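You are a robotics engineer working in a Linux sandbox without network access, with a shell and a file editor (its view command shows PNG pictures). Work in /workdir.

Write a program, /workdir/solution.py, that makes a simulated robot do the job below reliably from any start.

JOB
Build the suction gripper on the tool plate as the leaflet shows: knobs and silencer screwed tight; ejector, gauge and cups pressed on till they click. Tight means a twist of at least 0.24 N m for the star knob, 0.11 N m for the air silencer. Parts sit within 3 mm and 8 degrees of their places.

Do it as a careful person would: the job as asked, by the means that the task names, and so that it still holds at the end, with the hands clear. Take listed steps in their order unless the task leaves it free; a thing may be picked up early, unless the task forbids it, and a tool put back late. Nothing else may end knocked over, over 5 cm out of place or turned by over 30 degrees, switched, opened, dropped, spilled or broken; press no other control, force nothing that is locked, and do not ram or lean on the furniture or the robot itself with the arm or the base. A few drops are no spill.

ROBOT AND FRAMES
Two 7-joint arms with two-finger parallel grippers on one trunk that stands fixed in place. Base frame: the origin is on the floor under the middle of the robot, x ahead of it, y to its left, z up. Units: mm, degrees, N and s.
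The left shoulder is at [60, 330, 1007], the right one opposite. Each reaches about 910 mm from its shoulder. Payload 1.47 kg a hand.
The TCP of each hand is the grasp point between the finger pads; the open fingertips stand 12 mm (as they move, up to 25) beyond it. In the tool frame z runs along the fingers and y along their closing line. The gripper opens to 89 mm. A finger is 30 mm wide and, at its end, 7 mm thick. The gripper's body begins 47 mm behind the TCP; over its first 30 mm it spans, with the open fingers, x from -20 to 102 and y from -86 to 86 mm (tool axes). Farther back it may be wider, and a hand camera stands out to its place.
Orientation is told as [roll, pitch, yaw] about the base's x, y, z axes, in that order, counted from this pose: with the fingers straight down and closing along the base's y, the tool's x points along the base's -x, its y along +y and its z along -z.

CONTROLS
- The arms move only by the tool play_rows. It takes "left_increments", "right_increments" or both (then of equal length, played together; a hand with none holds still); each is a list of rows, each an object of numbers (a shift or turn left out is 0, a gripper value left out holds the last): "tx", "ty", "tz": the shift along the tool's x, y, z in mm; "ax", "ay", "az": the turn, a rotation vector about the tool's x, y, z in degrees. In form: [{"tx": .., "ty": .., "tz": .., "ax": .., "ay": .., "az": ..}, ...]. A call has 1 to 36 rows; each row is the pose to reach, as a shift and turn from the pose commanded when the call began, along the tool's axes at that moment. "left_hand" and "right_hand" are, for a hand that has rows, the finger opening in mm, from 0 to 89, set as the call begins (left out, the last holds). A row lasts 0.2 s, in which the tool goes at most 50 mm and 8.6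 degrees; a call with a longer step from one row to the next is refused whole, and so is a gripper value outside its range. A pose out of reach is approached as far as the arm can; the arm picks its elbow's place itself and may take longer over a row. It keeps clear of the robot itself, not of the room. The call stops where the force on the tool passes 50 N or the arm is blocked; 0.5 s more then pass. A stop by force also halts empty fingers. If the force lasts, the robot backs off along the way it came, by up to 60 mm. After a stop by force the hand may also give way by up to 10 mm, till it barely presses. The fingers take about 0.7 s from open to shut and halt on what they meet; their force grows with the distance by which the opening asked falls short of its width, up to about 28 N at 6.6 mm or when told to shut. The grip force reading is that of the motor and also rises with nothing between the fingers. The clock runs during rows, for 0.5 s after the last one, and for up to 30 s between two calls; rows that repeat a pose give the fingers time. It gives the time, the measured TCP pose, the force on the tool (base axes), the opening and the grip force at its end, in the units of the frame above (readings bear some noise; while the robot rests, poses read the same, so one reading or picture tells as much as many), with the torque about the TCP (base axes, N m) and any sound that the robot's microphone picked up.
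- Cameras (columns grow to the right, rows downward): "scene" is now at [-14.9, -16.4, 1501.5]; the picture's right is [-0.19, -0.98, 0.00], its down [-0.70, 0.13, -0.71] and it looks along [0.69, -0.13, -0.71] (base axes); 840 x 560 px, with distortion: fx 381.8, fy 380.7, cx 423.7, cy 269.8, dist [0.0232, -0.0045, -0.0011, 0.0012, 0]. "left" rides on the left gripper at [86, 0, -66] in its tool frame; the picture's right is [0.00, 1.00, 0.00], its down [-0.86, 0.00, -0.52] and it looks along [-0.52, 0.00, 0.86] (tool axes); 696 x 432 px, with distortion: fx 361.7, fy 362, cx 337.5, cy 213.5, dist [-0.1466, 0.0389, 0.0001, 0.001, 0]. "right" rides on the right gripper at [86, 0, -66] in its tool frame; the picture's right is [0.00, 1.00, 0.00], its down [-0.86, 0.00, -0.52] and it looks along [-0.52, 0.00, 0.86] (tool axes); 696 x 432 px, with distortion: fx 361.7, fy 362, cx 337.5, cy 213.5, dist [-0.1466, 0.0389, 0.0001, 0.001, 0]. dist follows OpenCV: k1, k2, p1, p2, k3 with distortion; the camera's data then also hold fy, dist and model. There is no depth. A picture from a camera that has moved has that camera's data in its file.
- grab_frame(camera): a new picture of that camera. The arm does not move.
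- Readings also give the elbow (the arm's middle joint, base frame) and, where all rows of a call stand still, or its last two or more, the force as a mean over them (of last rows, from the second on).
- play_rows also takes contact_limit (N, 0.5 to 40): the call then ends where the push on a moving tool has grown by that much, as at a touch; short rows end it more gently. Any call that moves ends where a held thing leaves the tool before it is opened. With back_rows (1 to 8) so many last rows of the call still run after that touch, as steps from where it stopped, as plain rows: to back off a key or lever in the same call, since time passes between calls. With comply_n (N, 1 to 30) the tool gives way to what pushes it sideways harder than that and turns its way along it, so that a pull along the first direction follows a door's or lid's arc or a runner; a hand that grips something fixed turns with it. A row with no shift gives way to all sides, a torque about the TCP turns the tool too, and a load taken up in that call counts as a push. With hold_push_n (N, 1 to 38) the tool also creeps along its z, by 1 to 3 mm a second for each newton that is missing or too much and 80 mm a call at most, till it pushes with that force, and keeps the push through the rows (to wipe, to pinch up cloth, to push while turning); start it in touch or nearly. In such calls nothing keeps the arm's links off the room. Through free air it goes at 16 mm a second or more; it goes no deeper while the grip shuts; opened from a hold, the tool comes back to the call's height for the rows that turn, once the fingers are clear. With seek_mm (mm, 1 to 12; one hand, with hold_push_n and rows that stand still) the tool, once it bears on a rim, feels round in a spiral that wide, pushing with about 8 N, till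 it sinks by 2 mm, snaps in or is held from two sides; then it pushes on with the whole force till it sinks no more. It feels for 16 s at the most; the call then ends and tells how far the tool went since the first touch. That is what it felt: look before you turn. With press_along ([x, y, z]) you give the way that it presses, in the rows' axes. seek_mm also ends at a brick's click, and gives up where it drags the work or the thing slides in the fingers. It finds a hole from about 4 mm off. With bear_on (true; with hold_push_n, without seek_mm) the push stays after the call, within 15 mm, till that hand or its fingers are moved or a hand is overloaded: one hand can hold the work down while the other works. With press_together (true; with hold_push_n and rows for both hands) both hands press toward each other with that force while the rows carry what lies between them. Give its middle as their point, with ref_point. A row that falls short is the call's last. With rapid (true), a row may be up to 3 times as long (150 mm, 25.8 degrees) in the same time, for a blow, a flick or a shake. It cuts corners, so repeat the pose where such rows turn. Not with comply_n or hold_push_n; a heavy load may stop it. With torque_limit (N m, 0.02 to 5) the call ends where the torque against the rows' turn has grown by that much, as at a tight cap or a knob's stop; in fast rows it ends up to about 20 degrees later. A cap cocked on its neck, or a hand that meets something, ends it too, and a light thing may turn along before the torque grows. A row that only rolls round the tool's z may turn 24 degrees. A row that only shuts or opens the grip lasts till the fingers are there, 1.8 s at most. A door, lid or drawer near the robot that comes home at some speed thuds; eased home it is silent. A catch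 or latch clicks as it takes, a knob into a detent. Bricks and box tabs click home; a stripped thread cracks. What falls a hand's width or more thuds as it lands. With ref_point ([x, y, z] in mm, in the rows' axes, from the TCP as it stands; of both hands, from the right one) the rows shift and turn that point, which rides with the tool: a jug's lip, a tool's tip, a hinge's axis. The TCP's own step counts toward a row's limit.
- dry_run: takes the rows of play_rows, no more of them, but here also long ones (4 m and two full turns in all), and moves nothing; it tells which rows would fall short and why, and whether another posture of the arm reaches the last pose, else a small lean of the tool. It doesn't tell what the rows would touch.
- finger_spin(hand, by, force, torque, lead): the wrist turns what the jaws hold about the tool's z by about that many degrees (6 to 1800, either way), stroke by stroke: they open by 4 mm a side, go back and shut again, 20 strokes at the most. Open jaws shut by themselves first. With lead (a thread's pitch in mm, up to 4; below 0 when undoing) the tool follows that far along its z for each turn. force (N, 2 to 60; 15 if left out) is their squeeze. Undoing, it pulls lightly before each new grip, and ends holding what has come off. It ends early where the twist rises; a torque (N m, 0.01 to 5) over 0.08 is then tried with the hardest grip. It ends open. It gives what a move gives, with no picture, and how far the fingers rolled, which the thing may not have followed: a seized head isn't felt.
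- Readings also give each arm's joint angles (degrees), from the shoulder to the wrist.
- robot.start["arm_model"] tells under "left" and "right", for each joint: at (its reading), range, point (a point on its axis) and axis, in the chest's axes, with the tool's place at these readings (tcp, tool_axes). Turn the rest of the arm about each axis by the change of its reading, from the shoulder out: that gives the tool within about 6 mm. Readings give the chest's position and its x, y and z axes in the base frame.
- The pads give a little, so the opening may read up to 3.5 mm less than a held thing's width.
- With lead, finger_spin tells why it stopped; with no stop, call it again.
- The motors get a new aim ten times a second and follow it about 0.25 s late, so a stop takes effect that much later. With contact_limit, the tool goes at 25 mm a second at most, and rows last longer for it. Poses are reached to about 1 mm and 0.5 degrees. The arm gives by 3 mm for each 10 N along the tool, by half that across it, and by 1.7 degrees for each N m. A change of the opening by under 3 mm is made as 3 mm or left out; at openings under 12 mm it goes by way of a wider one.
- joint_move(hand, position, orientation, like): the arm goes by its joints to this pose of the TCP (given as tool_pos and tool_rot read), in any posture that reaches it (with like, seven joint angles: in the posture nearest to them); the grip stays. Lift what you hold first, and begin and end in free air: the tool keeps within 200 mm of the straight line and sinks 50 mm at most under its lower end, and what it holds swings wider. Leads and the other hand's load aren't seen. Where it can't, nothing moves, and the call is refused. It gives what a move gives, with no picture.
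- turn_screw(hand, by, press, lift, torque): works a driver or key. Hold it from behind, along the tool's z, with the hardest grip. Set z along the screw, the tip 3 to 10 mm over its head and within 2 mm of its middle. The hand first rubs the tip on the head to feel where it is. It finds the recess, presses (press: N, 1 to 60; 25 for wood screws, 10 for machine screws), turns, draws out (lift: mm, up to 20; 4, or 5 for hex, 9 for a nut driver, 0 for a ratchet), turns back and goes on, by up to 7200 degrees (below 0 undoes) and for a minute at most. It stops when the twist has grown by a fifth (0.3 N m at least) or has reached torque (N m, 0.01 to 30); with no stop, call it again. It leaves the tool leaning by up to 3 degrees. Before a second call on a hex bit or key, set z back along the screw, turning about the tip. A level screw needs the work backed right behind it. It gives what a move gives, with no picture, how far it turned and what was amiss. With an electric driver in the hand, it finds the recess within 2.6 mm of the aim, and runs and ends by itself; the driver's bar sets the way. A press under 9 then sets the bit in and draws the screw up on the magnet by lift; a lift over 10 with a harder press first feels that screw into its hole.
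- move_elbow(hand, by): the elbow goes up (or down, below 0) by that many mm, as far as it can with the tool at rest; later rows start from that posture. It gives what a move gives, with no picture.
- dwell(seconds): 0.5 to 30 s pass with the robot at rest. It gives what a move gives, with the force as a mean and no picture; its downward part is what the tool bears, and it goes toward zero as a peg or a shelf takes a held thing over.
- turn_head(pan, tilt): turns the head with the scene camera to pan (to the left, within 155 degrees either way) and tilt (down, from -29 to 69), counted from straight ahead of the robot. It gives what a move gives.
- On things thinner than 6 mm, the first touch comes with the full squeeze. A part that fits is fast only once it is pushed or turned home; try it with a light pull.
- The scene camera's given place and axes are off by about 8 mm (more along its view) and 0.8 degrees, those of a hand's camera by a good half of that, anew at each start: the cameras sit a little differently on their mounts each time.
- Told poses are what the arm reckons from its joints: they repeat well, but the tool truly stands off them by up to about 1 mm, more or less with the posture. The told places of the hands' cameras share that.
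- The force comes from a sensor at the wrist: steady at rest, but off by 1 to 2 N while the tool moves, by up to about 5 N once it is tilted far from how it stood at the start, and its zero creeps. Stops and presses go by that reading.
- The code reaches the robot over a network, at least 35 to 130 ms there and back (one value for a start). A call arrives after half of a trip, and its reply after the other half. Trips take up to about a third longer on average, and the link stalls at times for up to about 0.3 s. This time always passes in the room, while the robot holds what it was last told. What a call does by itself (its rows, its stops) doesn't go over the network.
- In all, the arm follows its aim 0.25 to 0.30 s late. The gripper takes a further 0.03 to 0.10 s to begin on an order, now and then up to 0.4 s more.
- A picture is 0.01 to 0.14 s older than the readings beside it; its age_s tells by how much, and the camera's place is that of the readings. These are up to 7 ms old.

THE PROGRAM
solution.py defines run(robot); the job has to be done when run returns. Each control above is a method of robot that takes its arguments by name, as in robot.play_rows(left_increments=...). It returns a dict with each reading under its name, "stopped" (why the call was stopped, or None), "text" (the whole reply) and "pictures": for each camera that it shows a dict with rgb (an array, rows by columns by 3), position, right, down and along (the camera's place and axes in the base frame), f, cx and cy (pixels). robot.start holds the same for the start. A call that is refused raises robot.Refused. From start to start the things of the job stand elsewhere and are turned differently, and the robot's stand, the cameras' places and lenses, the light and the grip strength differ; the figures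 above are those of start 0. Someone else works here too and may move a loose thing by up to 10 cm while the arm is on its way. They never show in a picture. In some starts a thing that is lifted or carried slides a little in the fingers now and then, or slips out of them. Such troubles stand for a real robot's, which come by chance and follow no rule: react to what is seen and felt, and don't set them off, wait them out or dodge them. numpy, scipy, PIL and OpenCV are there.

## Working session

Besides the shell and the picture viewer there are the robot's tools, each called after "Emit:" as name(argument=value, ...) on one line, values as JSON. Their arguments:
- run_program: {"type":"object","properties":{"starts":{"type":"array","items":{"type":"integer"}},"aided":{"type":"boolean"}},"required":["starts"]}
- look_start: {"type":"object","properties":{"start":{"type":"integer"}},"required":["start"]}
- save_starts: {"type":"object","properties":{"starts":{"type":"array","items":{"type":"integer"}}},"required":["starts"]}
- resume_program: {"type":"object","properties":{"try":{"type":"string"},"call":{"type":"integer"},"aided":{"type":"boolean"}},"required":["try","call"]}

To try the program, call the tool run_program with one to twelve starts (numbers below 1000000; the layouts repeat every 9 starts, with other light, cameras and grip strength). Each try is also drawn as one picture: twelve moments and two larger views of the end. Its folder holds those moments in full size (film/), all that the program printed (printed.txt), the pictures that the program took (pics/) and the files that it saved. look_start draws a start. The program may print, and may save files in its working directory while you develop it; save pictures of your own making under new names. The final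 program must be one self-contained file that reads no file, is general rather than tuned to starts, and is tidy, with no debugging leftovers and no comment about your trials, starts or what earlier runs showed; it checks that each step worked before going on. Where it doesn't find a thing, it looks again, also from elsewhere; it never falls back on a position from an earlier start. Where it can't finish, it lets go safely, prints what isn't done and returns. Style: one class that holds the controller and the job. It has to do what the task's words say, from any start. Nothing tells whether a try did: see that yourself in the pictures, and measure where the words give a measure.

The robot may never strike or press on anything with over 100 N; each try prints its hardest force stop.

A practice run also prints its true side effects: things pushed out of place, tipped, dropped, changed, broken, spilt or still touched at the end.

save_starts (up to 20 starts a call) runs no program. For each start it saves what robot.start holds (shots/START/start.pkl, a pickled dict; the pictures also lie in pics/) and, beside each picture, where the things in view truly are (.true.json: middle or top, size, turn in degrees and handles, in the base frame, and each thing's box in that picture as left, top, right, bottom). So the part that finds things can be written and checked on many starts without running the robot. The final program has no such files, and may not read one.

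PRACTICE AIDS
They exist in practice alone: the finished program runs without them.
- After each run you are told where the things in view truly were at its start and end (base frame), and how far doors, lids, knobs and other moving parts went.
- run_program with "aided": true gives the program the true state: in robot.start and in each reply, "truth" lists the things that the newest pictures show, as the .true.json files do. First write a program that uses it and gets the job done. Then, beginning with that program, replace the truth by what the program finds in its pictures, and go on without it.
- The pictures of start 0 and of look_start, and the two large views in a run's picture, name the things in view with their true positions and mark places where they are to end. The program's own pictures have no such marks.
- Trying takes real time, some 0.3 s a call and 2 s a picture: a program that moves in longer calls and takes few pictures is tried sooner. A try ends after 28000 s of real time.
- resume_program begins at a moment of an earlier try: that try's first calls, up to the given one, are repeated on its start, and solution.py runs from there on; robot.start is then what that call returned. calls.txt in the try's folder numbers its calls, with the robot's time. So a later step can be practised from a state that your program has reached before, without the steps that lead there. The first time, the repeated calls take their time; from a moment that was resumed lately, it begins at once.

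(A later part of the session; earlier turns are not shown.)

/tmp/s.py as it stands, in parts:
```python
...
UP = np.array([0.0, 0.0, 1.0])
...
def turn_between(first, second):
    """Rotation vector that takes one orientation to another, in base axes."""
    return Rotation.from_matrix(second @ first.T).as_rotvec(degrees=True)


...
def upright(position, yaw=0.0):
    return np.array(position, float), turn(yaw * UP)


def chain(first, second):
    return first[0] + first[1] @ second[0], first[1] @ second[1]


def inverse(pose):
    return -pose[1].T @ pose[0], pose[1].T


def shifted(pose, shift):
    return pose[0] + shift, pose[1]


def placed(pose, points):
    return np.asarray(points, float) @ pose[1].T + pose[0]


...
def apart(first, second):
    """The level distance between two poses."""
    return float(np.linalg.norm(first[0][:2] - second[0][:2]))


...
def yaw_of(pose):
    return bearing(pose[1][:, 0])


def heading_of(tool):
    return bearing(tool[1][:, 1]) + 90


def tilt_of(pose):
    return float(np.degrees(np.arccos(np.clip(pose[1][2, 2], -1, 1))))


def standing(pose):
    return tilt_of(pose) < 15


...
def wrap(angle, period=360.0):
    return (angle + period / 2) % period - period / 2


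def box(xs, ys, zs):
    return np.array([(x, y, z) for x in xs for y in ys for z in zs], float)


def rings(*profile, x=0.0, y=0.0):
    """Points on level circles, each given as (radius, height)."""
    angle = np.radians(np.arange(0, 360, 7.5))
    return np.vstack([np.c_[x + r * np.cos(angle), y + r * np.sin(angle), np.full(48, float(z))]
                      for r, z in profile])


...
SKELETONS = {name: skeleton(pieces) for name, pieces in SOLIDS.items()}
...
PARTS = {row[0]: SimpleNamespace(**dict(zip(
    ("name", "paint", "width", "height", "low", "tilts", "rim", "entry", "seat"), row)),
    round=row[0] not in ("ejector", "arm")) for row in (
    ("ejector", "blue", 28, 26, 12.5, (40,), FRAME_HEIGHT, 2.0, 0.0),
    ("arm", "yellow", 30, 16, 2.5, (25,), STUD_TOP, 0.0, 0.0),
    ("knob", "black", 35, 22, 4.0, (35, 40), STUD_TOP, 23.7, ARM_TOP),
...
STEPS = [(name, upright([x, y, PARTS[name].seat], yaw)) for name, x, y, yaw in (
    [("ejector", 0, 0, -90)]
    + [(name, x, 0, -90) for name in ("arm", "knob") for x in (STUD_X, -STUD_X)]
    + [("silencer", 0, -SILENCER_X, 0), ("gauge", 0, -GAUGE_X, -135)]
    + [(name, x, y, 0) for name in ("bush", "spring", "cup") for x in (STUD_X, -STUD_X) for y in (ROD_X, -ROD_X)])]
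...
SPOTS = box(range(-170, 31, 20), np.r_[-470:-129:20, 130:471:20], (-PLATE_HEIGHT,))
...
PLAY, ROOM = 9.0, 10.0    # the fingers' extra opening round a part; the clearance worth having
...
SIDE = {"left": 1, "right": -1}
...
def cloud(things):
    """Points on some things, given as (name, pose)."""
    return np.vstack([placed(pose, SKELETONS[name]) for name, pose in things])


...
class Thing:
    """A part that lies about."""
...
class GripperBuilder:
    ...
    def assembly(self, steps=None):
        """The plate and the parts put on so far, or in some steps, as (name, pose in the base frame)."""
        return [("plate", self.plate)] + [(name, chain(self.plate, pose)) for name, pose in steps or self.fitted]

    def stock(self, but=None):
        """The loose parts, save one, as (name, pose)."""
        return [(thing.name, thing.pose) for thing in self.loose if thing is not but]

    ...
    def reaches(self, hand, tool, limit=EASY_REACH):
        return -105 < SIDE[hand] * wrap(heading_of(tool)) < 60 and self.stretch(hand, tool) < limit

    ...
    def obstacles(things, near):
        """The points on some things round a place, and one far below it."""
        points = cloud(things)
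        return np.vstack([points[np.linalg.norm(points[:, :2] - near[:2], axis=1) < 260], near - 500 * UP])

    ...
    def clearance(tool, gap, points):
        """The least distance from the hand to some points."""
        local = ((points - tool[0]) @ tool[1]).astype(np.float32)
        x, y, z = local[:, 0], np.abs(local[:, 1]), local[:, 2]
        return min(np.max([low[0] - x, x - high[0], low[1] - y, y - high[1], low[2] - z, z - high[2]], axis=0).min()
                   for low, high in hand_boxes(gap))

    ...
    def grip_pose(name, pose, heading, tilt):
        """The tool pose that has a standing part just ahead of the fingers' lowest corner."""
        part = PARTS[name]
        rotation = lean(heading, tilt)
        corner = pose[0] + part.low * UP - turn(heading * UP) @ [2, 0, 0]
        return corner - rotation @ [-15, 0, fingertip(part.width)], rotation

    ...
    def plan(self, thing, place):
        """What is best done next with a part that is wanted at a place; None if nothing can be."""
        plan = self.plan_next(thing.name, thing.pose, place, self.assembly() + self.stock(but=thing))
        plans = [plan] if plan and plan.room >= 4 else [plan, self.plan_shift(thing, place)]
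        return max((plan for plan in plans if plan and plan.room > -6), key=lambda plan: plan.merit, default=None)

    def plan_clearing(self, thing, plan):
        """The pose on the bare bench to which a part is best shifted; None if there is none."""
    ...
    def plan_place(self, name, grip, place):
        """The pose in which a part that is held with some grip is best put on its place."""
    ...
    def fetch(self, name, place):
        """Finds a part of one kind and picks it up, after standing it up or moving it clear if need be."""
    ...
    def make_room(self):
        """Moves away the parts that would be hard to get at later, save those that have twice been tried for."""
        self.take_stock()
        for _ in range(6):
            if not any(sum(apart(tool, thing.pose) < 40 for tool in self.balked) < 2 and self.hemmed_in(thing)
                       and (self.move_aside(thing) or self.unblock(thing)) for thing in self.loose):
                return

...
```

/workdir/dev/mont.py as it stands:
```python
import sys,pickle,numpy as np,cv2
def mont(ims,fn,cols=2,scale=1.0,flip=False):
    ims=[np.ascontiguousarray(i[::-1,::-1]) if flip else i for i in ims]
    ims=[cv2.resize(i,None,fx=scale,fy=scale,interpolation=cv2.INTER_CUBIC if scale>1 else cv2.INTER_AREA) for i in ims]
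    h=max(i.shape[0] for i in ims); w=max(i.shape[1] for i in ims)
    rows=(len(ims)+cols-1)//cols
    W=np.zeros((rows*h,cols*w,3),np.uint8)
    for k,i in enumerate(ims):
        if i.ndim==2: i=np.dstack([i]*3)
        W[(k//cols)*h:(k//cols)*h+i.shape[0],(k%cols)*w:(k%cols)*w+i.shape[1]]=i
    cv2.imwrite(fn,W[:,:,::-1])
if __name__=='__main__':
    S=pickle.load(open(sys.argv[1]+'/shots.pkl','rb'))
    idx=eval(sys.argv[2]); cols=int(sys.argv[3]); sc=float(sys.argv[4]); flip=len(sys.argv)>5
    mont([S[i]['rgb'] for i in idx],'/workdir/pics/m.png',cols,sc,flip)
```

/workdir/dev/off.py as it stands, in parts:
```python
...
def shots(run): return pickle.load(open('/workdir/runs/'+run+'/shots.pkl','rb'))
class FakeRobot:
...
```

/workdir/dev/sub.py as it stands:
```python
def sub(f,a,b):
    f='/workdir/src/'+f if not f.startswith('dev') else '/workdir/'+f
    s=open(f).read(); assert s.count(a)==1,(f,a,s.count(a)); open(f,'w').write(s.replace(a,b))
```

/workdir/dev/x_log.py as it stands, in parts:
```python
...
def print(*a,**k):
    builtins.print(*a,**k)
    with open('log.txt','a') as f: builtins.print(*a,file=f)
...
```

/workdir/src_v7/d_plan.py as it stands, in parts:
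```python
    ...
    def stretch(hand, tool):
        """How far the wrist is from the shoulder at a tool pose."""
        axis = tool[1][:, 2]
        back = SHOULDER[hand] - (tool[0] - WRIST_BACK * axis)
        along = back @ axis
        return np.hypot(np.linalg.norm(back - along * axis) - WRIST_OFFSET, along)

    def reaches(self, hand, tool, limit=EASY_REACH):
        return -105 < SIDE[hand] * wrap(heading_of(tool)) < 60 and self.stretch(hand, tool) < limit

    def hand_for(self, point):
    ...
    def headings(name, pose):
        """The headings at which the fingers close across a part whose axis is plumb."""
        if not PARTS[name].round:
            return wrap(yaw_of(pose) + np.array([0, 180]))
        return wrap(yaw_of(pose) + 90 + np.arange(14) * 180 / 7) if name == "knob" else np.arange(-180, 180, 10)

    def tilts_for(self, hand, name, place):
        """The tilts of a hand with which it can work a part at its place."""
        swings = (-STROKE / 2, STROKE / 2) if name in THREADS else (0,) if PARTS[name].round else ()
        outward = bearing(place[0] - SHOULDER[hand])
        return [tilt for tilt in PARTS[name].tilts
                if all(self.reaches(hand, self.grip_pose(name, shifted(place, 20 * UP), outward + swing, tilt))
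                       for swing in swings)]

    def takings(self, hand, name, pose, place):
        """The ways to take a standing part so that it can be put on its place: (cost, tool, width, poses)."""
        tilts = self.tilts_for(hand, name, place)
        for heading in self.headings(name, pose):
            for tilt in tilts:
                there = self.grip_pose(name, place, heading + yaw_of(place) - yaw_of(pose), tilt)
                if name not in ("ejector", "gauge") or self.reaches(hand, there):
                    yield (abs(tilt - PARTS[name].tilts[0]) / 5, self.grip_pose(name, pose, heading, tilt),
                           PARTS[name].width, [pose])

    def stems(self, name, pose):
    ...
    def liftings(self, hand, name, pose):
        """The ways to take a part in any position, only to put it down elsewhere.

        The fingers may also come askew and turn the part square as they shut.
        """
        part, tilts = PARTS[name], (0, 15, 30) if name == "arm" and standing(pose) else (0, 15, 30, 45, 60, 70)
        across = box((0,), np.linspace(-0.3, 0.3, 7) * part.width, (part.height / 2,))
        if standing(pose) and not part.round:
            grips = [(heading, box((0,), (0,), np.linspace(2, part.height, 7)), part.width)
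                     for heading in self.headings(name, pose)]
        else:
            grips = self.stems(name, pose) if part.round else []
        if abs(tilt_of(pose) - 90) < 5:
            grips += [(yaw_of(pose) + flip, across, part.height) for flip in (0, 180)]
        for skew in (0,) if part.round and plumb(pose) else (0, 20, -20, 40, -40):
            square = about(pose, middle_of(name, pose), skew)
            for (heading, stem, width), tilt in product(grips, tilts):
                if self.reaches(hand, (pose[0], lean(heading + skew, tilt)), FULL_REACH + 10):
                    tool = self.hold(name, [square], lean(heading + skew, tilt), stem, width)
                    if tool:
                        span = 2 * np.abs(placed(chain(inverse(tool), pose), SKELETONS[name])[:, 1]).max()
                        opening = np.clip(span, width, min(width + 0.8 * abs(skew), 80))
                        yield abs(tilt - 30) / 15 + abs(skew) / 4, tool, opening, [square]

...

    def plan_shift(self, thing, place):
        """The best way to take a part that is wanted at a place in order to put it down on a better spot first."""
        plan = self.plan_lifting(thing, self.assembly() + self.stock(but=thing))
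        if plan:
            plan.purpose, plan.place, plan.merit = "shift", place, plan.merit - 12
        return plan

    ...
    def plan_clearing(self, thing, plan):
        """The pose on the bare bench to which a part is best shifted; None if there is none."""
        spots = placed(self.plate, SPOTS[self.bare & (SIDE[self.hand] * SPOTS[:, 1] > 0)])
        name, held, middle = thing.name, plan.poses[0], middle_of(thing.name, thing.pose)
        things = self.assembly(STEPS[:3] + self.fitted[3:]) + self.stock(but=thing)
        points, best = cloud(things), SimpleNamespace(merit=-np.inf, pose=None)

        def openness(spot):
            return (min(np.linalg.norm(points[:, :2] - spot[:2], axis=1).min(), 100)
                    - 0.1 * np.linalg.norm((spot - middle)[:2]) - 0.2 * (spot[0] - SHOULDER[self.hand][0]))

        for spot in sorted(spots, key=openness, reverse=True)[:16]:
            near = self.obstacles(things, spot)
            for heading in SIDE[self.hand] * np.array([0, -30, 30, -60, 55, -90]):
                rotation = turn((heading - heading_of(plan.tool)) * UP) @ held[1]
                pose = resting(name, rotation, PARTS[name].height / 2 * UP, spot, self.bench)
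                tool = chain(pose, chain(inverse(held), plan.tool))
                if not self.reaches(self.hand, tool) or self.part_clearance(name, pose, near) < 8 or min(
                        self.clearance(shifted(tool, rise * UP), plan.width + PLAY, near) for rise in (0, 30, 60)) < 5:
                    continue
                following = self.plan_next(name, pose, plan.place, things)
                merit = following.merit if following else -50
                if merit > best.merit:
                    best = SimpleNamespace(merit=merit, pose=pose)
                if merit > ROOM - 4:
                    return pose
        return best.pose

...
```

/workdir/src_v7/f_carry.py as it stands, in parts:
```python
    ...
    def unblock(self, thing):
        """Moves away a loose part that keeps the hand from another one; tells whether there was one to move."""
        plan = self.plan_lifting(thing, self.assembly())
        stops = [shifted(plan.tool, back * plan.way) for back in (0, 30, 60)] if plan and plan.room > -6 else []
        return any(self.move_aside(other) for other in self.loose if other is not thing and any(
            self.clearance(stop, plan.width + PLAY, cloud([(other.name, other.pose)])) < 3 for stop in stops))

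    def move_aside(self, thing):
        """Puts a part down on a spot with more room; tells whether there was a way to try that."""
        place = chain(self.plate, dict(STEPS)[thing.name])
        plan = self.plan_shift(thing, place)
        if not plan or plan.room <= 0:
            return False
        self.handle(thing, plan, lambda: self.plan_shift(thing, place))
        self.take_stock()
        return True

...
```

```bash
cd /workdir; grep -E "screw" runs/048*/log.txt | cut -c10-150; python3 - <<'E'
import pickle,numpy as np
H=pickle.load(open('runs/048_start118/hist.pkl','rb'))
out=[]
for n,k,kw,r in H:
    if 861<n<=1156 and k=='play_rows':
        tag='Q' if 'torque_limit' in kw else 'g%d'%kw['left_hand'] if 'left_hand' in kw else ''
        if tag.startswith('g3'): out.append('\n')
        out.append('%s%s%.2f'%(tag+':' if tag else '','!' if r['stopped'] else '',r['left_wrist_torque'][2]))
print(' '.join(out))
E
```

```text
start107/log.txt: 327   588    screw 28 0.04 0.04 -0.01 -0.01 -0.02 -0.00 | 0.25 0.27 0.49 0.35 0.28 0.33 0.44 0.43 0.35 0.43
start107/log.txt: 457   894    screw 29 0.01 0.05 0.03 -0.00 0.01 0.05 | 0.05 0.07 0.31 0.33 0.24 0.50 0.29 0.63 0.49 0.47
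start107/log.txt: 541  1075    screw 14 0.01 0.01 0.02 0.03 0.05 0.02 | 0.04 0.02 0.17 0.19 0.20 0.21 0.38 0.42 0.37 0.47
start108/log.txt: 320   578    screw 28 0.14 0.17 0.19 0.19 0.19 0.17 | 0.18 0.16 0.35 0.44 0.51 0.58 0.58 0.34 0.70 0.77
start108/log.txt: 446   858    screw 28 0.09 0.13 0.17 0.21 0.16 0.15 | 0.13 0.14 0.12 0.30 0.46 0.27 0.52 0.71 0.63 0.69
start108/log.txt: 531  1037    screw 14 0.06 0.07 0.14 0.14 0.13 0.14 | 0.15 0.11 0.12 0.30 0.31 0.31 0.34 0.60 0.59 0.52
start109/log.txt: 291   531    screw 28 0.02 0.05 -0.01 -0.00 -0.02 0.00 | 0.00 -0.01 0.13 0.25 0.22 0.22 0.40 0.58 0.59 0.51
start109/log.txt: 420   819    screw 29 0.00 -0.05 -0.04 0.00 0.00 -0.05 | 0.00 -0.03 0.11 0.30 0.28 0.24 0.44 0.49 0.66 0.35
start109/log.txt: 505   997    screw 14 -0.04 -0.07 -0.05 -0.02 -0.02 -0.02 | 0.00 -0.03 -0.03 0.14 0.15 0.14 0.28 0.16 0.34 0.38
start110/log.txt: 294   555    screw 28 -0.03 -0.01 -0.01 -0.04 -0.03 -0.03 | -0.03 -0.02 0.22 0.29 0.24 0.38 0.47 0.30 0.37 0.43
start110/log.txt: 423   850    screw 29 -0.00 -0.01 -0.03 0.01 0.01 -0.01 | -0.02 -0.01 0.20 0.25 0.21 0.30 0.56 0.49 0.49 0.33
start110/log.txt: 509  1034    screw 14 0.01 0.02 0.01 0.05 -0.02 -0.03 | -0.01 -0.02 0.13 0.14 0.20 0.14 0.17 0.33 0.45 0.49
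start111/log.txt: 396   664    screw 29 -0.04 -0.02 -0.05 -0.10 -0.06 -0.07 | -0.07 0.17 0.11 0.17 0.16 0.40 0.19 0.37 0.37 0.45
start111/log.txt: 523   958    screw 29 0.01 -0.01 -0.04 -0.06 -0.03 -0.03 | -0.05 -0.01 -0.03 0.24 0.28 0.16 0.32 0.55 0.51 0.69
start111/log.txt: 608  1137    screw 14 -0.01 -0.05 -0.04 -0.06 -0.07 -0.02 | -0.03 -0.06 0.06 0.11 0.10 0.11 0.18 0.35 0.37 0.33
start112/log.txt: 350   605    screw 28 0.15 0.11 0.09 0.05 0.06 0.02 | 0.00 0.26 0.33 0.32 0.46 0.23 0.40 0.36 0.60 0.66
start112/log.txt: 475   886    screw 28 0.04 0.06 0.04 0.02 -0.00 -0.02 | -0.02 -0.02 0.12 0.22 0.28 0.42 0.63 0.58 0.37 0.48
start112/log.txt: 556  1056    screw 14 0.07 0.06 0.05 0.01 0.01 -0.01 | 0.01 -0.00 0.02 -0.02 0.15 0.19 0.19 0.19 0.49 0.35
start113/log.txt: 317   562    screw 29 -0.00 -0.01 0.06 0.07 0.09 0.05 | 0.05 0.02 0.03 0.29 0.34 0.38 0.38 0.55 0.58 0.74
start113/log.txt: 445   858    screw 28 -0.03 0.03 0.04 0.03 0.05 0.05 | 0.01 0.03 0.01 0.24 0.39 0.20 0.25 0.56 0.50 0.73
start113/log.txt: 527  1036    screw 14 -0.06 -0.01 -0.02 -0.04 -0.00 0.01 | 0.01 0.03 -0.02 0.00 0.04 0.04 0.36 0.42 0.45 0.51
start114/log.txt: 329   594    screw 29 -0.08 -0.10 -0.11 -0.07 -0.07 -0.07 | -0.09 -0.05 -0.03 0.18 0.37 0.06 0.42 0.45 0.28 0.45
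start114/log.txt: 461   891    screw 29 -0.14 -0.13 -0.15 -0.10 -0.09 -0.08 | -0.07 -0.09 0.10 0.30 0.12 0.19 0.04 0.23 0.46 0.61
start114/log.txt: 543  1071    screw 14 -0.17 -0.17 -0.15 -0.15 -0.13 -0.11 | -0.13 -0.14 -0.16 -0.15 -0.12 -0.16 0.20 0.31 0.31 0.24
start115/log.txt: 299   537    screw 29 0.03 0.03 0.03 0.04 0.03 0.03 | 0.02 0.01 0.21 0.21 0.32 0.21 0.53 0.54 0.73 0.62
start115/log.txt: 435   848    screw 29 0.06 0.04 0.04 0.07 0.02 0.02 | 0.34 0.24 0.36 0.68 0.51 0.26 0.39 0.37 0.48 0.64
start115/log.txt: 518  1028    screw 14 0.05 0.06 0.05 0.05 0.04 0.07 | 0.02 0.05 0.04 0.04 0.20 0.23 0.50 0.31 0.41 0.49
start116/log.txt: 319   562    screw 29 0.00 -0.03 0.01 -0.02 -0.02 -0.01 | -0.02 -0.04 -0.01 -0.03 0.27 0.25 0.38 0.43 0.52 0.31
start116/log.txt: 446   845    screw 28 -0.01 -0.01 -0.01 -0.03 -0.02 -0.03 | -0.04 -0.02 -0.03 0.07 0.15 0.33 0.31 0.54 0.53 0.52
start116/log.txt: 532  1023    screw 14 -0.01 -0.02 -0.05 0.00 -0.04 -0.04 | -0.03 -0.03 -0.03 0.14 0.16 0.16 0.50 0.37 0.27 0.26
start117/log.txt: 297   558    screw 28 -0.04 -0.04 0.00 -0.02 0.05 0.02 | -0.04 -0.00 -0.01 -0.02 0.26 0.35 0.37 0.24 0.47 0.61
start117/log.txt: 428   862    screw 29 -0.06 -0.05 -0.01 -0.01 0.01 0.03 | 0.01 0.01 0.18 0.23 0.24 0.31 0.46 0.41 0.67 0.38
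start117/log.txt: 510  1052    screw 14 -0.06 -0.06 -0.06 -0.01 -0.00 -0.01 | -0.00 -0.03 -0.00 -0.03 -0.03 -0.02 0.18 0.30 0.34 0.36
start118/log.txt: 526   781    screw 32 0.04 0.02 -0.02 -0.08 -0.05 -0.05 | -0.00 0.00 0.14 0.13 0.26 0.37 0.22 0.46 0.62 0.63
start118/log.txt: 836  1267    screw 30 0.08 0.05 0.05 0.02 0.02 0.03 | 0.04 0.04 0.03 0.22 0.34 0.27 0.44 0.69 0.67 0.69
start118/log.txt:1156  1688    screw 15 0.10 0.11 0.09 0.05 0.07 0.07 | 0.19 0.22 0.28 0.28 0.33 0.32 0.36 0.58 0.53 0.44
0.05 Q:0.09 0.06 Q:0.15 0.11 Q:0.12 
 g34:0.10 
 g34:0.11 
 g34:0.09 
 g34:0.05 
 g34:0.07 
 g34:0.07 
 g34:0.06 g0:0.10 Q:!0.10 
 g34:0.07 g0:0.09 0.07 0.07 0.09 0.10 0.09 0.11 0.10 0.09 0.10 0.10 0.10 0.12 0.11 0.11 0.13 0.11 0.14 0.12 0.16 0.14 0.14 0.13 0.12 0.12 0.11 
 g34:0.10 g0:0.10 0.09 0.09 0.12 0.12 0.09 0.09 0.09 0.10 0.13 0.10 0.13 0.14 0.11 0.12 0.11 0.14 0.13 0.14 0.14 0.13 0.13 0.14 0.14 0.13 0.14 
 g34:0.12 g0:0.12 Q:!0.11 
 g34:0.07 g0:0.12 0.11 0.12 0.10 0.12 0.13 0.11 0.11 0.12 0.09 0.11 0.14 0.11 0.12 0.14 0.12 0.12 0.13 0.12 0.12 0.09 0.12 0.10 0.12 0.12 0.10 
 g34:0.10 g0:0.11 0.10 0.08 0.09 0.09 0.11 0.11 0.10 0.08 0.09 0.09 0.11 0.10 0.09 0.09 0.10 0.11 0.08 0.12 0.05 0.09 0.10 0.08 0.09 0.09 0.07 
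 g34:0.10 g0:0.08 Q:!0.05 
 g34:0.09 g0:0.12 0.09 0.09 0.10 0.11 0.10 0.09 0.10 0.08 0.08 0.10 0.10 0.08 0.10 0.10 0.11 0.09 0.09 0.07 0.08 0.09 0.08 0.07 0.07 0.09 0.09 
 g34:0.09 g0:0.07 0.10 0.11 0.08 0.10 0.10 0.08 0.12 0.09 0.11 0.12 0.10 0.09 0.12 0.09 0.09 0.11 0.09 0.09 0.10 0.11 0.08 0.11 0.08 0.09 0.08 
 g34:0.09 g0:0.11 Q:!0.09 
 g34:0.09 g0:0.09 0.11 0.11 0.11 0.12 0.12 0.12 0.10 0.13 0.11 0.13 0.12 0.11 0.13 0.11 0.10 0.14 0.11 0.12 0.10 0.10 0.10 0.11 0.08 0.08 0.08 
 g34:0.10 g0:0.09 0.11 0.13 0.11 0.11 0.10 0.12 0.13 0.13 0.12 0.11 0.10 0.12 0.11 0.09 0.11 0.12 0.13 0.10 0.10 0.12 0.12 0.10 0.10 0.09 0.11 
 g34:0.10 g0:0.11 Q:!0.07 
 g34:0.10 g0:0.10 0.12 0.10 0.10 0.11 0.10 0.12 0.12 0.10 0.09 0.13 0.11 0.13 0.13 0.14 0.14 0.13 0.13 0.12 0.11 0.12 0.13 0.10 0.10 0.09 0.12 
 g34:0.12 g0:0.10 0.14 0.15 0.11 0.13 0.14 0.12 0.16 0.13 0.16 0.17 0.15 0.18 0.20 0.18 0.21 0.27 0.27 0.32 0.31 0.35 0.57 0.52 0.43
```

```bash
cd /workdir/dev; cat off.py | head -40; nproc; ls ../shots | head -20 | tr '\n' ' '; cat > t79.py <<'E'
from off import *
import glob,json
np.set_printoptions(precision=0,suppress=True,linewidth=200)
L=[]
for s in range(108,117):
    S=shots('048_start%d'%s)
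    best={}
    for x in S:
        if len(x['fitted'])==0 and len(x['loose'])==19:
            L.append(x['loose']); break
pickle.dump(L,open('/tmp/layouts.pkl','wb'))
print(len(L))
for n in PARTS:
    P=np.array([np.r_[p[0][:2],yaw_of(p)] for l in L for m,p in l if m==n])
    print(n,P.min(0),P.max(0), P.T if len(P)<20 and n not in('arm',) else '')
def foot(n,p):
    return placed(p,SKELETONS[n])[:,:2]
from scipy.spatial import cKDTree
for l in L:
    g=[]
    for i,(n,p) in enumerate(l):
        for m,q in l[:i]: g.append((round(cKDTree(foot(n,p)).query(foot(m,q))[0].min()),n,m))
    pl=sorted((round(cKDTree(foot('plate',upright([710,-20,785]))).query(foot(n,p))[0].min()),n) for n,p in l)
    print(sorted(g)[:4],pl[:2])
E
python3 t79.py
```

```text
import sys,pickle,json,glob,time,copy; sys.path.insert(0,'/workdir/dev')
from mont import mont
exec(''.join(open(f).read() for f in sorted(glob.glob('/workdir/src/[a-y]_*.py'))))
np.set_printoptions(precision=2,suppress=True,linewidth=170)
def shots(run): return pickle.load(open('/workdir/runs/'+run+'/shots.pkl','rb'))
class FakeRobot:
    Refused=RuntimeError
    start={h+k:v for h in('left','right') for k,v in(('_tool_pos',[0,0,0]),('_tool_rot',[0,0,0]))}
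    start['arm_model']=pickle.load(open('/workdir/shots/0/start.pkl','rb'))['arm_model']
def at(s):
    j=GripperBuilder(FakeRobot()); j.mount=s['mount']; j.plates=s['plates']; j.hand=s['cam']; j.load=copy.deepcopy(s['load'])
    j.loose=[Thing(*t) if isinstance(t,tuple) else Thing(t.name,t.pose) for t in s['loose']]; j.fitted=list(s['fitted']); j.aim={s['cam']:s['tool']}; j.tumbled=set(s.get('tumbled',()))
    j.state={s['cam']+'_finger_gap':s['gap']}
    rgb=cv2.imdecode(s['jpg'],1)[:,:,::-1]
    v=j.make_view(s['cam'],dict(s,rgb=rgb),s['tool'],s['gap']); v.rgb=rgb
    return j,v
def canvas(v,sc=2): return cv2.resize((255*np.clip(v.image/1.7,0,1)**0.7).astype(np.uint8),None,fx=sc,fy=sc,interpolation=cv2.INTER_CUBIC)
def dots(im,px,sc,col,r=0):
    for a in px:
        x,y=((a+.5)*sc-.5).round().astype(int)
        if 0<=x<im.shape[1] and 0<=y<im.shape[0]: cv2.circle(im,(int(x),int(y)),r,col,-1)
def proj(j,v,P): return j.pixels(v,j.flatten(j.camera(v),np.atleast_2d(P)))
def draw(j,v,items,sc=2,im=None):
    im=canvas(v,sc) if im is None else im
    for model,pose in items:
        for sp,a,n,p in j.outline(v,model,pose): dots(im,a,sc,(255,0,255),1 if sc>2 else 0)
    return im
GB=GripperBuilder(FakeRobot())
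2
0 1 2 3 4 5 6 7 8 9
ejector [ 662.  307. -100.] [711. 393. -55.] [[ 711.  670.  701.  705.  678.  673.  662.  688.  674.]
 [ 352.  368.  329.  393.  307.  332.  365.  341.  355.]
 [ -83. -100.  -69.  -74.  -93.  -55.  -85.  -77.  -70.]]
arm [639. 123.   1.] [828. 248. 177.] 
knob [520. 235. -16.] [717. 422.  82.] [[531. 544. 568. 578. 626. 542. 545. 566. 593. 520. 545. 577. 717. 533. 598. 584. 524. 580.]
 [305. 389. 320. 243. 320. 355. 235. 422. 269. 332. 335. 396. 285. 296. 330. 391. 259. 397.]
 [ 23.  30.  19.  -0. -16.  40.  18.  24.  31.  -2.  57. -16.  38.  28.  36.  16.  82.  -6.]]
silencer [736. 188.   0.] [896. 351.   0.] [[896. 736. 772. 764. 748. 869. 895. 894. 818.]
 [300. 330. 351. 338. 310. 243. 311. 188. 297.]
 [  0.   0.   0.   0.   0.   0.   0.   0.   0.]]
gauge [ 677.  260. -174.] [ 884.  430. -104.] [[ 810.  747.  677.  861.  748.  755.  727.  826.  884.]
 [ 389.  413.  430.  345.  370.  397.  395.  397.  260.]
 [-110. -152. -120. -124. -118. -174. -154. -112. -104.]]
bush [ 512. -453.    0.] [695. -78.   0.] 
spring [ 519. -430.    0.] [754. -66.   0.] 
cup [ 583. -370.    0.] [ 825. -123.    0.] 
[(19, 'spring', 'cup'), (32, 'spring', 'cup'), (35, 'spring', 'bush'), (36, 'arm', 'arm')] [(13, 'spring'), (28, 'arm')]
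[(24, 'cup', 'cup'), (29, 'knob', 'arm'), (31, 'spring', 'spring'), (33, 'spring', 'spring')] [(15, 'arm'), (51, 'bush')]
[(28, 'arm', 'arm'), (30, 'ejector', 'arm'), (37, 'spring', 'bush'), (38, 'bush', 'spring')] [(29, 'cup'), (74, 'bush')]
[(26, 'ejector', 'silencer'), (31, 'spring', 'bush'), (32, 'spring', 'bush'), (33, 'cup', 'cup')] [(46, 'arm'), (46, 'cup')]
[(20, 'spring', 'bush'), (25, 'ejector', 'arm'), (30, 'gauge', 'silencer'), (40, 'ejector', 'gauge')] [(1, 'bush'), (44, 'cup')]
[(25, 'bush', 'bush'), (29, 'ejector', 'arm'), (30, 'cup', 'cup'), (31, 'knob', 'knob')] [(19, 'cup'), (54, 'cup')]
[(23, 'spring', 'cup'), (26, 'cup', 'spring'), (29, 'bush', 'cup'), (34, 'arm', 'knob')] [(15, 'bush'), (38, 'cup')]
[(24, 'cup', 'cup'), (26, 'cup', 'cup'), (26, 'spring', 'bush'), (27, 'knob', 'knob')] [(29, 'arm'), (45, 'spring')]
[(20, 'bush', 'bush'), (22, 'arm', 'silencer'), (29, 'spring', 'bush'), (36, 'spring', 'cup')] [(36, 'cup'), (53, 'spring')]
```

```bash
cd /workdir/dev; cat > t80.py <<'E'
from off import *
from scipy.spatial import cKDTree
from multiprocessing import Pool
import os
PL=upright([710,-20,785])
R=[('arm',(620,750),(110,170),(-37,37)),('arm',(650,840),(205,265),(-15,15)),('ejector',(650,730),(295,405),(-110,-45)),('silencer',(725,910),(175,365),(0,0)),('gauge',(665,895),(245,440),(-180,-95))]
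R+=[('knob',(510,720),(225,430),(0,60))]*2+[('cup',(575,835),(-380,-110),(0,0))]*4+[('bush',(505,705),(-460,-65),(0,0))]*4+[('spring',(510,765),(-440,-55),(0,0))]*4
foot=lambda n,p: placed(p,SKELETONS[n])[:,:2]
def free(n,p,L,gap=16):
    f=foot(n,p)
    if cKDTree(foot('plate',PL)).query(f)[0].min()<1 or np.all(np.abs(p[0][:2]-PL[0][:2])<(87,65)): return False
    return not L or cKDTree(np.vstack([foot(*t) for t in L])).query(f)[0].min()>gap and all(apart(p,q)>25 for _,q in L)
def layout(rng):
    while True:
        L=[]
        for n,xs,ys,a in R:
            for _ in range(300):
                p=upright([rng.uniform(*xs),rng.uniform(*ys),740],rng.uniform(*a))
                if free(n,p,L): L.append((n,p)); break
            else: break
        else: return L
class S(GripperBuilder):
    def take_stock(s):
        pts=cKDTree(cloud(s.stock()+s.assembly())[:,:2]); s.bare|=pts.query(placed(s.plate,SPOTS)[:,:2])[0]>30
    def handle(s,thing,plan,replan):
        s.hand=plan.hand; tag='%d %s %s(%.0f,%.0f,y%.0f) hd%.0f room %.1f'%(s.done,plan.purpose,thing.name,*thing.pose[0][:2],yaw_of(thing.pose),wrap(heading_of(plan.tool)),plan.room)
        s.rooms.append(plan.room)
        if plan.room<-1.5: s.ev.append(tag+' BLOCKED'); s.balked.append(plan.tool); return False
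        if plan.purpose=='shift':
            goal=s.plan_clearing(thing,plan)
            if goal is None: s.ev.append(tag+' NOGOAL'); s.balked.append(plan.tool); return False
            s.ev.append(tag+' ->(%.0f,%.0f)'%tuple(goal[0][:2])); thing.pose=goal; return False
        if plan.room<3: s.ev.append(tag)
        s.grip=chain(inverse(plan.tool),thing.pose); s.loose.remove(thing); return True
def one(seed):
    rng=np.random.default_rng(seed); L=layout(rng); t0=time.time()
    s=S(FakeRobot()); s.plates={'left':PL,'right':PL}; s.loose=[Thing(*t) for t in L]; s.ev=[]; s.rooms=[]; res='ok'
    try:
        for name,spot in STEPS:
            s.make_room(); place=chain(PL,STEPS[2][1] if name=='arm' else spot)
            s.fetch(name,place); p=s.plan_place(name,s.grip,place); tool=chain(p,inverse(s.grip))
            room=min(s.clearance(shifted(tool,r*UP),PARTS[name].width+PLAY,s.obstacles(s.assembly()+s.stock(),p[0])) for r in (0,20,40))
            if room<1.5 and name!='ejector': s.ev.append('%d place %s room %.1f'%(s.done,name,room))
            s.fitted.append((name,spot)); s.done+=1
    except (Impasse,Trouble) as e: res='FAIL step %d %s'%(s.done,e)
    line='%d %s min %.1f %.0fs | %s'%(seed,res,min(s.rooms),time.time()-t0,'; '.join(s.ev))
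    open(sys.argv[3],'a').write(line+'\n')
if __name__=='__main__':
    with Pool(2) as P: P.map(one,range(int(sys.argv[1]),int(sys.argv[2])),1)
E
rm -f /tmp/sim.txt; OMP_NUM_THREADS=1 timeout 560 python3 t80.py 0 60 /tmp/sim.txt; wc -l /tmp/sim.txt; awk '{print $2}' /tmp/sim.txt | sort | uniq -c; grep -E "FAIL|BLOCKED|NOGOAL|place" /tmp/sim.txt | cut -c1-600 | head -20
```

```text
60 /tmp/sim.txt
      6 FAIL
     54 ok
5 ok min 7.8 6s | 6 place gauge room -1.2
7 ok min 7.4 3s | 0 shift cup(674,-116,y0) hd90 room 10.7 ->(680,-490); 6 place gauge room -1.2
9 FAIL step 0 no ejector was found that could be picked up min 6.7 4s | 0 shift spring(664,-135,y0) hd20 room 6.7 ->(540,-250); 0 shift ejector(719,396,y-108) hd52 room 16.6 ->(540,230); 0 shift ejector(540,230,y180) hd0 room 52.7 ->(540,230); 0 shift ejector(540,230,y180) hd0 room 52.7 ->(540,230); 0 shift ejector(540,230,y180) hd0 room 52.7 ->(540,230); 0 shift ejector(540,230,y180) hd0 room 52.7 ->(540,230); 0 shift ejector(540,230,y180) hd0 room 52.7 ->(540,230); 0 shift ejector(540,230,y180) hd0 room 52.7 ->(540,230); 0 shift ejector(540,230,y180) hd0 room 52.7 ->(540,230); 0 shift ejecto
11 ok min 7.1 2s | 0 shift cup(784,-146,y0) hd20 room 10.7 ->(540,-170); 6 place gauge room -1.2
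15 ok min 2.8 5s | 0 shift cup(685,-116,y0) hd90 room 9.2 ->(540,-470); 6 place gauge room -1.1; 14 take spring(627,-331,y0) hd50 room 2.8
16 FAIL step 0 no ejector was found that could be picked up min 10.7 3s | 0 shift cup(801,-136,y0) hd50 room 10.7 ->(540,-490); 0 shift ejector(720,389,y-107) hd53 room 44.8 ->(620,450); 0 shift ejector(620,450,y180) hd0 room 34.0 ->(620,450); 0 shift ejector(620,450,y180) hd0 room 34.0 ->(620,450); 0 shift ejector(620,450,y180) hd0 room 34.0 ->(620,450); 0 shift ejector(620,450,y180) hd0 room 34.0 ->(620,450); 0 shift ejector(620,450,y180) hd0 room 34.0 ->(620,450); 0 shift ejector(620,450,y180) hd0 room 34.0 ->(620,450); 0 shift ejector(620,450,y180) hd0 room 34.0 ->(620,450); 0 shift ejecto
17 ok min 8.6 5s | 0 shift cup(666,-112,y0) hd90 room 8.6 ->(540,-190); 6 place gauge room -1.0
18 ok min 8.9 5s | 6 place gauge room -0.9
19 ok min 3.2 2s | 0 shift cup(693,-151,y0) hd10 room 10.1 ->(540,-490); 6 place gauge room -0.9
20 ok min 7.7 3s | 0 shift spring(627,-131,y0) hd30 room 11.9 ->(540,-150); 6 place gauge room -1.3
21 FAIL step 0 no ejector was found that could be picked up min 9.7 3s | 0 shift cup(663,-142,y0) hd60 room 9.7 ->(540,-150); 0 shift spring(618,-107,y0) hd70 room 9.8 ->(540,-490); 0 shift ejector(702,343,y-110) hd50 room 13.5 ->(540,310); 0 shift ejector(540,310,y180) hd0 room 26.9 ->(540,310); 0 shift ejector(540,310,y180) hd0 room 26.9 ->(540,310); 0 shift ejector(540,310,y180) hd0 room 26.9 ->(540,310); 0 shift ejector(540,310,y180) hd0 room 26.9 ->(540,310); 0 shift ejector(540,310,y180) hd0 room 26.9 ->(540,310); 0 shift ejector(540,310,y180) hd0 room 26.9 ->(540,310); 0 shift ejector(5
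22 FAIL step 0 no ejector was found that could be picked up min 5.3 3s | 0 shift cup(820,-187,y0) hd10 room 29.3 ->(540,-470); 0 shift bush(659,-131,y0) hd50 room 11.0 ->(600,-290); 0 shift ejector(718,387,y-107) hd53 room 5.3 ->(540,390); 0 shift ejector(540,390,y180) hd0 room 44.3 ->(540,390); 0 shift ejector(540,390,y180) hd0 room 44.3 ->(540,390); 0 shift ejector(540,390,y180) hd0 room 44.3 ->(540,390); 0 shift ejector(540,390,y180) hd0 room 44.3 ->(540,390); 0 shift ejector(540,390,y180) hd0 room 44.3 ->(540,390); 0 shift ejector(540,390,y180) hd0 room 44.3 ->(540,390); 0 shift ejector(54
29 FAIL step 0 no ejector was found that could be picked up min 9.2 3s | 0 shift cup(773,-118,y0) hd80 room 9.2 ->(580,-490); 0 shift ejector(682,337,y-108) hd52 room 25.3 ->(660,450); 0 shift ejector(660,450,y-180) hd0 room 41.2 ->(660,450); 0 shift ejector(660,450,y-180) hd0 room 41.2 ->(660,450); 0 shift ejector(660,450,y180) hd0 room 41.2 ->(660,450); 0 shift ejector(660,450,y-180) hd0 room 41.2 ->(660,450); 0 shift ejector(660,450,y-180) hd0 room 41.2 ->(660,450); 0 shift ejector(660,450,y180) hd0 room 41.2 ->(660,450); 0 shift ejector(660,450,y-180) hd0 room 41.2 ->(660,450); 0 shift eje
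28 ok min 3.6 21s | 0 shift cup(800,-148,y0) hd20 room 12.9 ->(540,-310); 6 place gauge room -1.2; 14 shift cup(592,-194,y0) hd30 room 13.6 ->(540,-170)
34 ok min 5.6 2s | 6 place gauge room -4.5
35 ok min 4.5 2s | 0 shift cup(702,-149,y0) hd20 room 10.6 ->(540,-270); 0 shift ejector(722,384,y-99) hd-99 room 47.4 ->(540,410); 6 place gauge room -3.9
37 ok min 7.0 10s | 6 place gauge room -1.1
38 ok min 6.0 2s | 0 shift cup(813,-160,y0) hd0 room 12.0 ->(540,-490); 0 shift cup(706,-140,y0) hd30 room 11.4 ->(540,-190); 6 place gauge room 0.0
40 ok min 5.8 3s | 0 shift bush(645,-111,y0) hd90 room 10.4 ->(540,-490); 0 shift spring(764,-124,y0) hd80 room 11.5 ->(540,-150); 6 place gauge room -1.2
31 FAIL step 14 no spring was found that could be picked up min -4.2 92s | 0 shift bush(591,-212,y0) hd10 room 23.9 ->(540,-210); 0 shift spring(609,-63,y0) hd-10 room 4.0 ->(540,-490); 3 shift cup(766,-199,y0) hd20 room 13.0 ->(620,-210); 3 shift cup(620,-210,y-20) hd10 room 15.4 ->(620,-210); 3 shift cup(620,-210,y-30) hd10 room 15.4 ->(620,-210); 3 shift cup(620,-210,y-40) hd10 room 15.4 ->(620,-210); 3 shift cup(620,-210,y-50) hd10 room 15.4 ->(620,-210); 3 shift cup(620,-210,y-60) hd10 room 15.4 ->(620,-210); 4 shift cup(620,-210,y-70) hd10 room 15.4 ->(620,-210); 4 shift cup(620,-210,y-8
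```

```bash
cd /workdir/dev; grep "^31 " /tmp/sim.txt | tr ';' '\n' | awk '{k=$2 $3; sub(/,y.*/,"",k); if(k!=p)print; p=k}' | head -30; cat > t81.py <<'E'
from t80 import *
s=S(FakeRobot()); s.plates={'left':PL,'right':PL}; s.hand='left'; s.fitted=STEPS[:6]
place=chain(PL,STEPS[6][1]); pts=cloud(s.assembly())
for tilt in (35,45,55):
    print(tilt,' '.join('%d:%.1f/%.1f'%(h,*[min(s.clearance(shifted(t,r*UP),35+pl,pts) for r in (0,20,40)) for pl in (9,0)]) for h in range(-100,60,10) for t in [s.grip_pose('gauge',place,h,tilt)] if s.reaches('left',t)))
print(s.arms['left'].range.T)
s.fitted=STEPS[:5]; place=chain(PL,STEPS[5][1]); pts=cloud(s.assembly())
for tilt in (35,45,55):
    print(tilt,' '.join('%d:%.1f'%(h,min(s.clearance(shifted(t,r*UP),24.5+10,pts) for r in (0,20,40))) for h in range(-70,20,10) for t in [s.grip_pose('silencer',place,h,tilt)] if s.reaches('left',t)))
E
python3 t81.py; cd ..; grep -h -A3 "pick gauge" runs/04[28]*/log.txt runs/03[3468]*/log.txt | grep -E "pick gauge|measure" | awk '/pick/{t=$(NF-3)} /measure/{print t,$NF}' | sort -n -k2 | tr '\n' ';'
```

```text
31 FAIL step 14 no spring was found that could be picked up min -4.2 92s | 0 shift bush(591,-212,y0) hd10 room 23.9 ->(540,-210)
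 0 shift spring(609,-63,y0) hd-10 room 4.0 ->(540,-490)
 3 shift cup(766,-199,y0) hd20 room 13.0 ->(620,-210)
 3 shift cup(620,-210,y-20) hd10 room 15.4 ->(620,-210)
 13 take spring(684,-318,y0) hd-20 room 1.8
 14 shift spring(682,-94,y0) hd100 room -4.2 BLOCKED
35 -90:8.5/4.7 -80:7.4/4.8 -70:6.2/5.1 -60:6.5/5.0 -50:5.6/4.7 -40:3.4/4.6 -30:5.6/4.7 -20:5.0/5.1 -10:6.9/4.8 0:6.5/4.8 10:3.3/3.6 20:-1.0/0.1 30:-0.6/-1.0 40:-1.3/-1.3
45 -90:8.5/5.4 -80:7.7/4.9 -70:6.2/4.6 -60:5.9/4.6 -50:5.0/4.6 -40:5.0/5.0 -30:5.6/4.7 -20:5.6/5.7 -10:6.9/4.9 0:5.8/4.9 10:3.7/4.6 20:-0.5/0.1 30:-4.0/-4.6 40:-4.5/-4.4
55 -90:2.0/5.0 -80:2.5/2.5 -70:4.2/4.2 -60:-0.5/-0.5 -50:-3.0/-3.0 -40:-3.5/-3.5 -30:-1.4/-1.4 -20:3.0/3.0 -10:2.7/2.7 0:2.0/5.3 10:5.0/5.0 20:-0.5/0.9 30:-4.6/-4.1 40:-4.8/-5.3
[[-175. -116. -175.   -3. -175.  -95. -175.]
 [ 175.  118.  175.  181.  175.  178.  175.]]
35 -70:9.6 -60:9.3 -50:9.6 -40:9.5 -30:9.4 -20:9.7 -10:9.2 0:9.3 10:9.2
45 -70:9.0 -60:9.1 -50:9.1 -40:9.2 -30:9.0 -20:9.3 -10:8.8 0:9.1 10:9.0
55 -70:9.2 -60:9.2 -50:9.3 -40:9.2 -30:9.3 -20:9.3 -10:9.1 0:8.8 10:8.0
45 -27;45 -27;45 -27;45 -27;45 -26;45 -26;45 -26;45 -25;55 -23;35 -19;35 -19;35 -17;35 -17;35 -17;35 -17;35 -16;35 -16;35 -15;35 -15;35 -15;35 -15;35 -15;35 -14;35 -11;35 -11;35 -11;35 -11;35 -10;35 -10;35 -9;35 -9;35 -5;35 -5;35 -5;35 -5;35 -5;35 -5;35 -5;35 -5;35 -5;35 -5;35 -4;35 -4;35 -4;35 -4;35 27;35 29;35 29;35 29;35 29;35 29;35 31;35 31;35 31;35 31;35 31;35 31;35 31;35 31;35 31;35 31;35 31;35 35;35 35;35 35;35 36;35 37;35 37;35 37;35 39;
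```

```bash
cd /workdir/dev; cat > /tmp/e.py <<'E'
from sub import sub
sub('d_plan.py','''        return -105 < SIDE[hand] * wrap(heading_of(tool)) < 60 and self.stretch(hand, tool) < limit
''','''        """Whether a hand can take a tool pose; with the fingers straight down it can turn much farther."""
        inward, outward = (150, 150) if tilt_of(tool) > 168 else (105, 60)
        return -inward < SIDE[hand] * wrap(heading_of(tool)) < outward and self.stretch(hand, tool) < limit
''')
sub('d_plan.py','''        tilts = self.tilts_for(hand, name, place)
        for heading in self.headings(name, pose):
            for tilt in tilts:
                there = self.grip_pose(name, place, heading + yaw_of(place) - yaw_of(pose), tilt)
                if name not in ("ejector", "gauge") or self.reaches(hand, there):
                    yield (abs(tilt - PARTS[name].tilts[0]) / 5, self.grip_pose(name, pose, heading, tilt),
                           PARTS[name].width, [pose])
''','''        part, points = PARTS[name], cloud(self.assembly())
        for heading, tilt in product(self.headings(name, pose), self.tilts_for(hand, name, place)):
            cost = abs(tilt - part.tilts[0]) / 5
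            if name in ("ejector", "gauge"):    # these have to face one way
                there = self.grip_pose(name, place, heading + yaw_of(place) - yaw_of(pose), tilt)
                if not self.reaches(hand, there):
                    continue
                cost += max(3 - self.clearance(there, part.width + PLAY, points), 0)
            yield cost, self.grip_pose(name, pose, heading, tilt), part.width, [pose]
''')
sub('d_plan.py','''        across = box((0,), np.linspace(-0.3''','''        liked = 0 if name == "ejector" and standing(pose) else 30    # it may have to be turned right round
        across = box((0,), np.linspace(-0.3''')
sub('d_plan.py','yield abs(tilt - 30) / 15','yield abs(tilt - liked) / 15')
sub('d_plan.py','''    def plan_shift(self, thing, place):
        """The best way to take a part that is wanted at a place in order to put it down on a better spot first."""
''','''    def plan_shift(self, thing, place, lane=()):
        """The best way to take a part that is wanted at a place in order to put it down on a better spot first.

        That spot has to leave room for the open hand at the tool poses of the lane.
        """
''')
sub('d_plan.py','''plan.purpose, plan.place, plan.merit = "shift", place, plan.merit - 12''','''plan.purpose, plan.place, plan.lane, plan.merit = "shift", place, lane, plan.merit - 12''')
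sub('d_plan.py','''        spots = placed(self.plate, SPOTS[self.bare & (SIDE[self.hand] * SPOTS[:, 1] > 0)])
''','''        spots = [spot for spot in placed(self.plate, SPOTS[self.bare & (SIDE[self.hand] * SPOTS[:, 1] > 0)])
                 if all(self.clearance(stop, 60, spot + rings((25, 0), (25, 40))) > 5 for stop in plan.lane)]
''')
sub('d_plan.py','np.array([0, -30, 30, -60, 55, -90])','np.array([0, -30, 30, -60, 55, -90, 130, -130])')
sub('d_plan.py','''                tool = chain(pose, chain(inverse(held), plan.tool))
''','''                tool = chain(pose, chain(inverse(held), plan.tool))
                if apart(pose, held) < 30 and np.linalg.norm(turn_between(held[1], rotation)) < 25:
                    continue
''')
sub('f_carry.py','''        stops = [shifted(plan.tool, back * plan.way) for back in (0, 30, 60)] if plan and plan.room > -6 else []
        return any(self.move_aside(other) for other in self.loose if other is not thing and any(
            self.clearance(stop, plan.width + PLAY, cloud([(other.name, other.pose)])) < 3 for stop in stops))

    def move_aside(self, thing):''','''        lane = [shifted(plan.tool, back * plan.way) for back in (0, 30, 60)] if plan and plan.room > -6 else []
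        return any(self.move_aside(other, lane) for other in self.loose if other is not thing and any(
            self.clearance(stop, plan.width + PLAY, cloud([(other.name, other.pose)])) < 3 for stop in lane))

    def move_aside(self, thing, lane=()):''')
sub('f_carry.py','''        plan = self.plan_shift(thing, place)
        if not plan or plan.room <= 0:
            return False
        self.handle(thing, plan, lambda: self.plan_shift(thing, place))''','''        plan = self.plan_shift(thing, place, lane)
        if not plan or plan.room <= 0:
            return False
        self.handle(thing, plan, lambda: self.plan_shift(thing, place, lane))''')
E
PYTHONPATH=. python3 /tmp/e.py; rm -f /tmp/sim.txt; OMP_NUM_THREADS=1 timeout 570 python3 t80.py 0 140 /tmp/sim.txt; cat > simrep.sh <<'E'
awk '{print $2}' $1 | sort | uniq -c; grep -E "FAIL|BLOCKED|NOGOAL|place|min -|min 0\." $1 | python3 -c "
import sys,re
for l in sys.stdin:
    h,e=l.strip().split('|'); out=[]
    for x in e.split(';'):
        k=re.sub(r',y.*','',x.split(' ',2)[-1])
        if not out or out[-1][0]!=k: out.append([k,x,1])
        else: out[-1][2]+=1
    print((h+'|'+';'.join(x+(' x%d'%n if n>1 else '') for k,x,n in out))[:${2:-500}])
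"
E
sh simrep.sh /tmp/sim.txt
```

```text
      2 FAIL
    138 ok
20 ok min 7.7 3s | 0 shift spring(627,-131,y0) hd30 room 11.9 ->(540,-150); 6 place gauge room 1.3
25 ok min 0.6 9s | 0 shift cup(707,-211,y0) hd10 room 11.6 ->(540,-450); 0 shift cup(594,-299,y0) hd0 room 12.4 ->(540,-150); 0 shift cup(624,-185,y0) hd0 room 9.7 ->(540,-290); 0 shift spring(689,-96,y0) hd80 room 0.6 ->(720,-170); 0 shift ejector(729,382,y-102) hd78 room 15.1 ->(620,450)
28 ok min 3.6 21s | 0 shift cup(800,-148,y0) hd20 room 12.9 ->(540,-310); 6 place gauge room 0.3; 14 shift cup(592,-194,y0) hd30 room 13.6 ->(540,-170)
33 ok min 0.7 4s | 0 shift cup(835,-186,y0) hd10 room 22.7 ->(540,-470); 0 shift spring(636,-126,y0) hd60 room 7.2 ->(540,-170); 0 shift spring(676,-100,y0) hd100 room 0.7 ->(540,-370)
31 FAIL step 14 no spring was found that could be picked up min -4.2 45s | 0 shift bush(591,-212,y0) hd10 room 23.9 ->(540,-210); 0 shift spring(609,-63,y0) hd-10 room 4.0 ->(540,-490); 3 shift cup(766,-199,y0) hd20 room 13.0 ->(740,-490); 13 take spring(684,-318,y0) hd-20 room 1.8; 14 shift spring(682,-94,y0) hd100 room -4.2 BLOCKED x3
79 FAIL step 2 no arm was found that could be picked up min 10.8 2s | 0 shift cup(813,-137,y0) hd30 room 10.8 ->(540,-350)
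94 ok min 0.2 4s | 0 shift cup(666,-120,y0) hd90 room 12.1 ->(540,-370); 0 shift cup(788,-138,y0) hd30 room 10.0 ->(540,-490); 0 shift spring(739,-95,y0) hd90 room 0.2 ->(740,-210)
102 ok min 0.7 7s | 0 shift cup(715,-116,y0) hd80 room 5.1 ->(580,-490); 0 shift spring(670,-97,y0) hd80 room 0.7 ->(540,-190); 10 take bush(626,-187,y0) hd70 room 1.9
135 ok min 0.9 5s | 0 shift cup(828,-184,y0) hd10 room 29.2 ->(620,-490); 0 shift spring(634,-99,y0) hd90 room 0.9 ->(540,-330)
```

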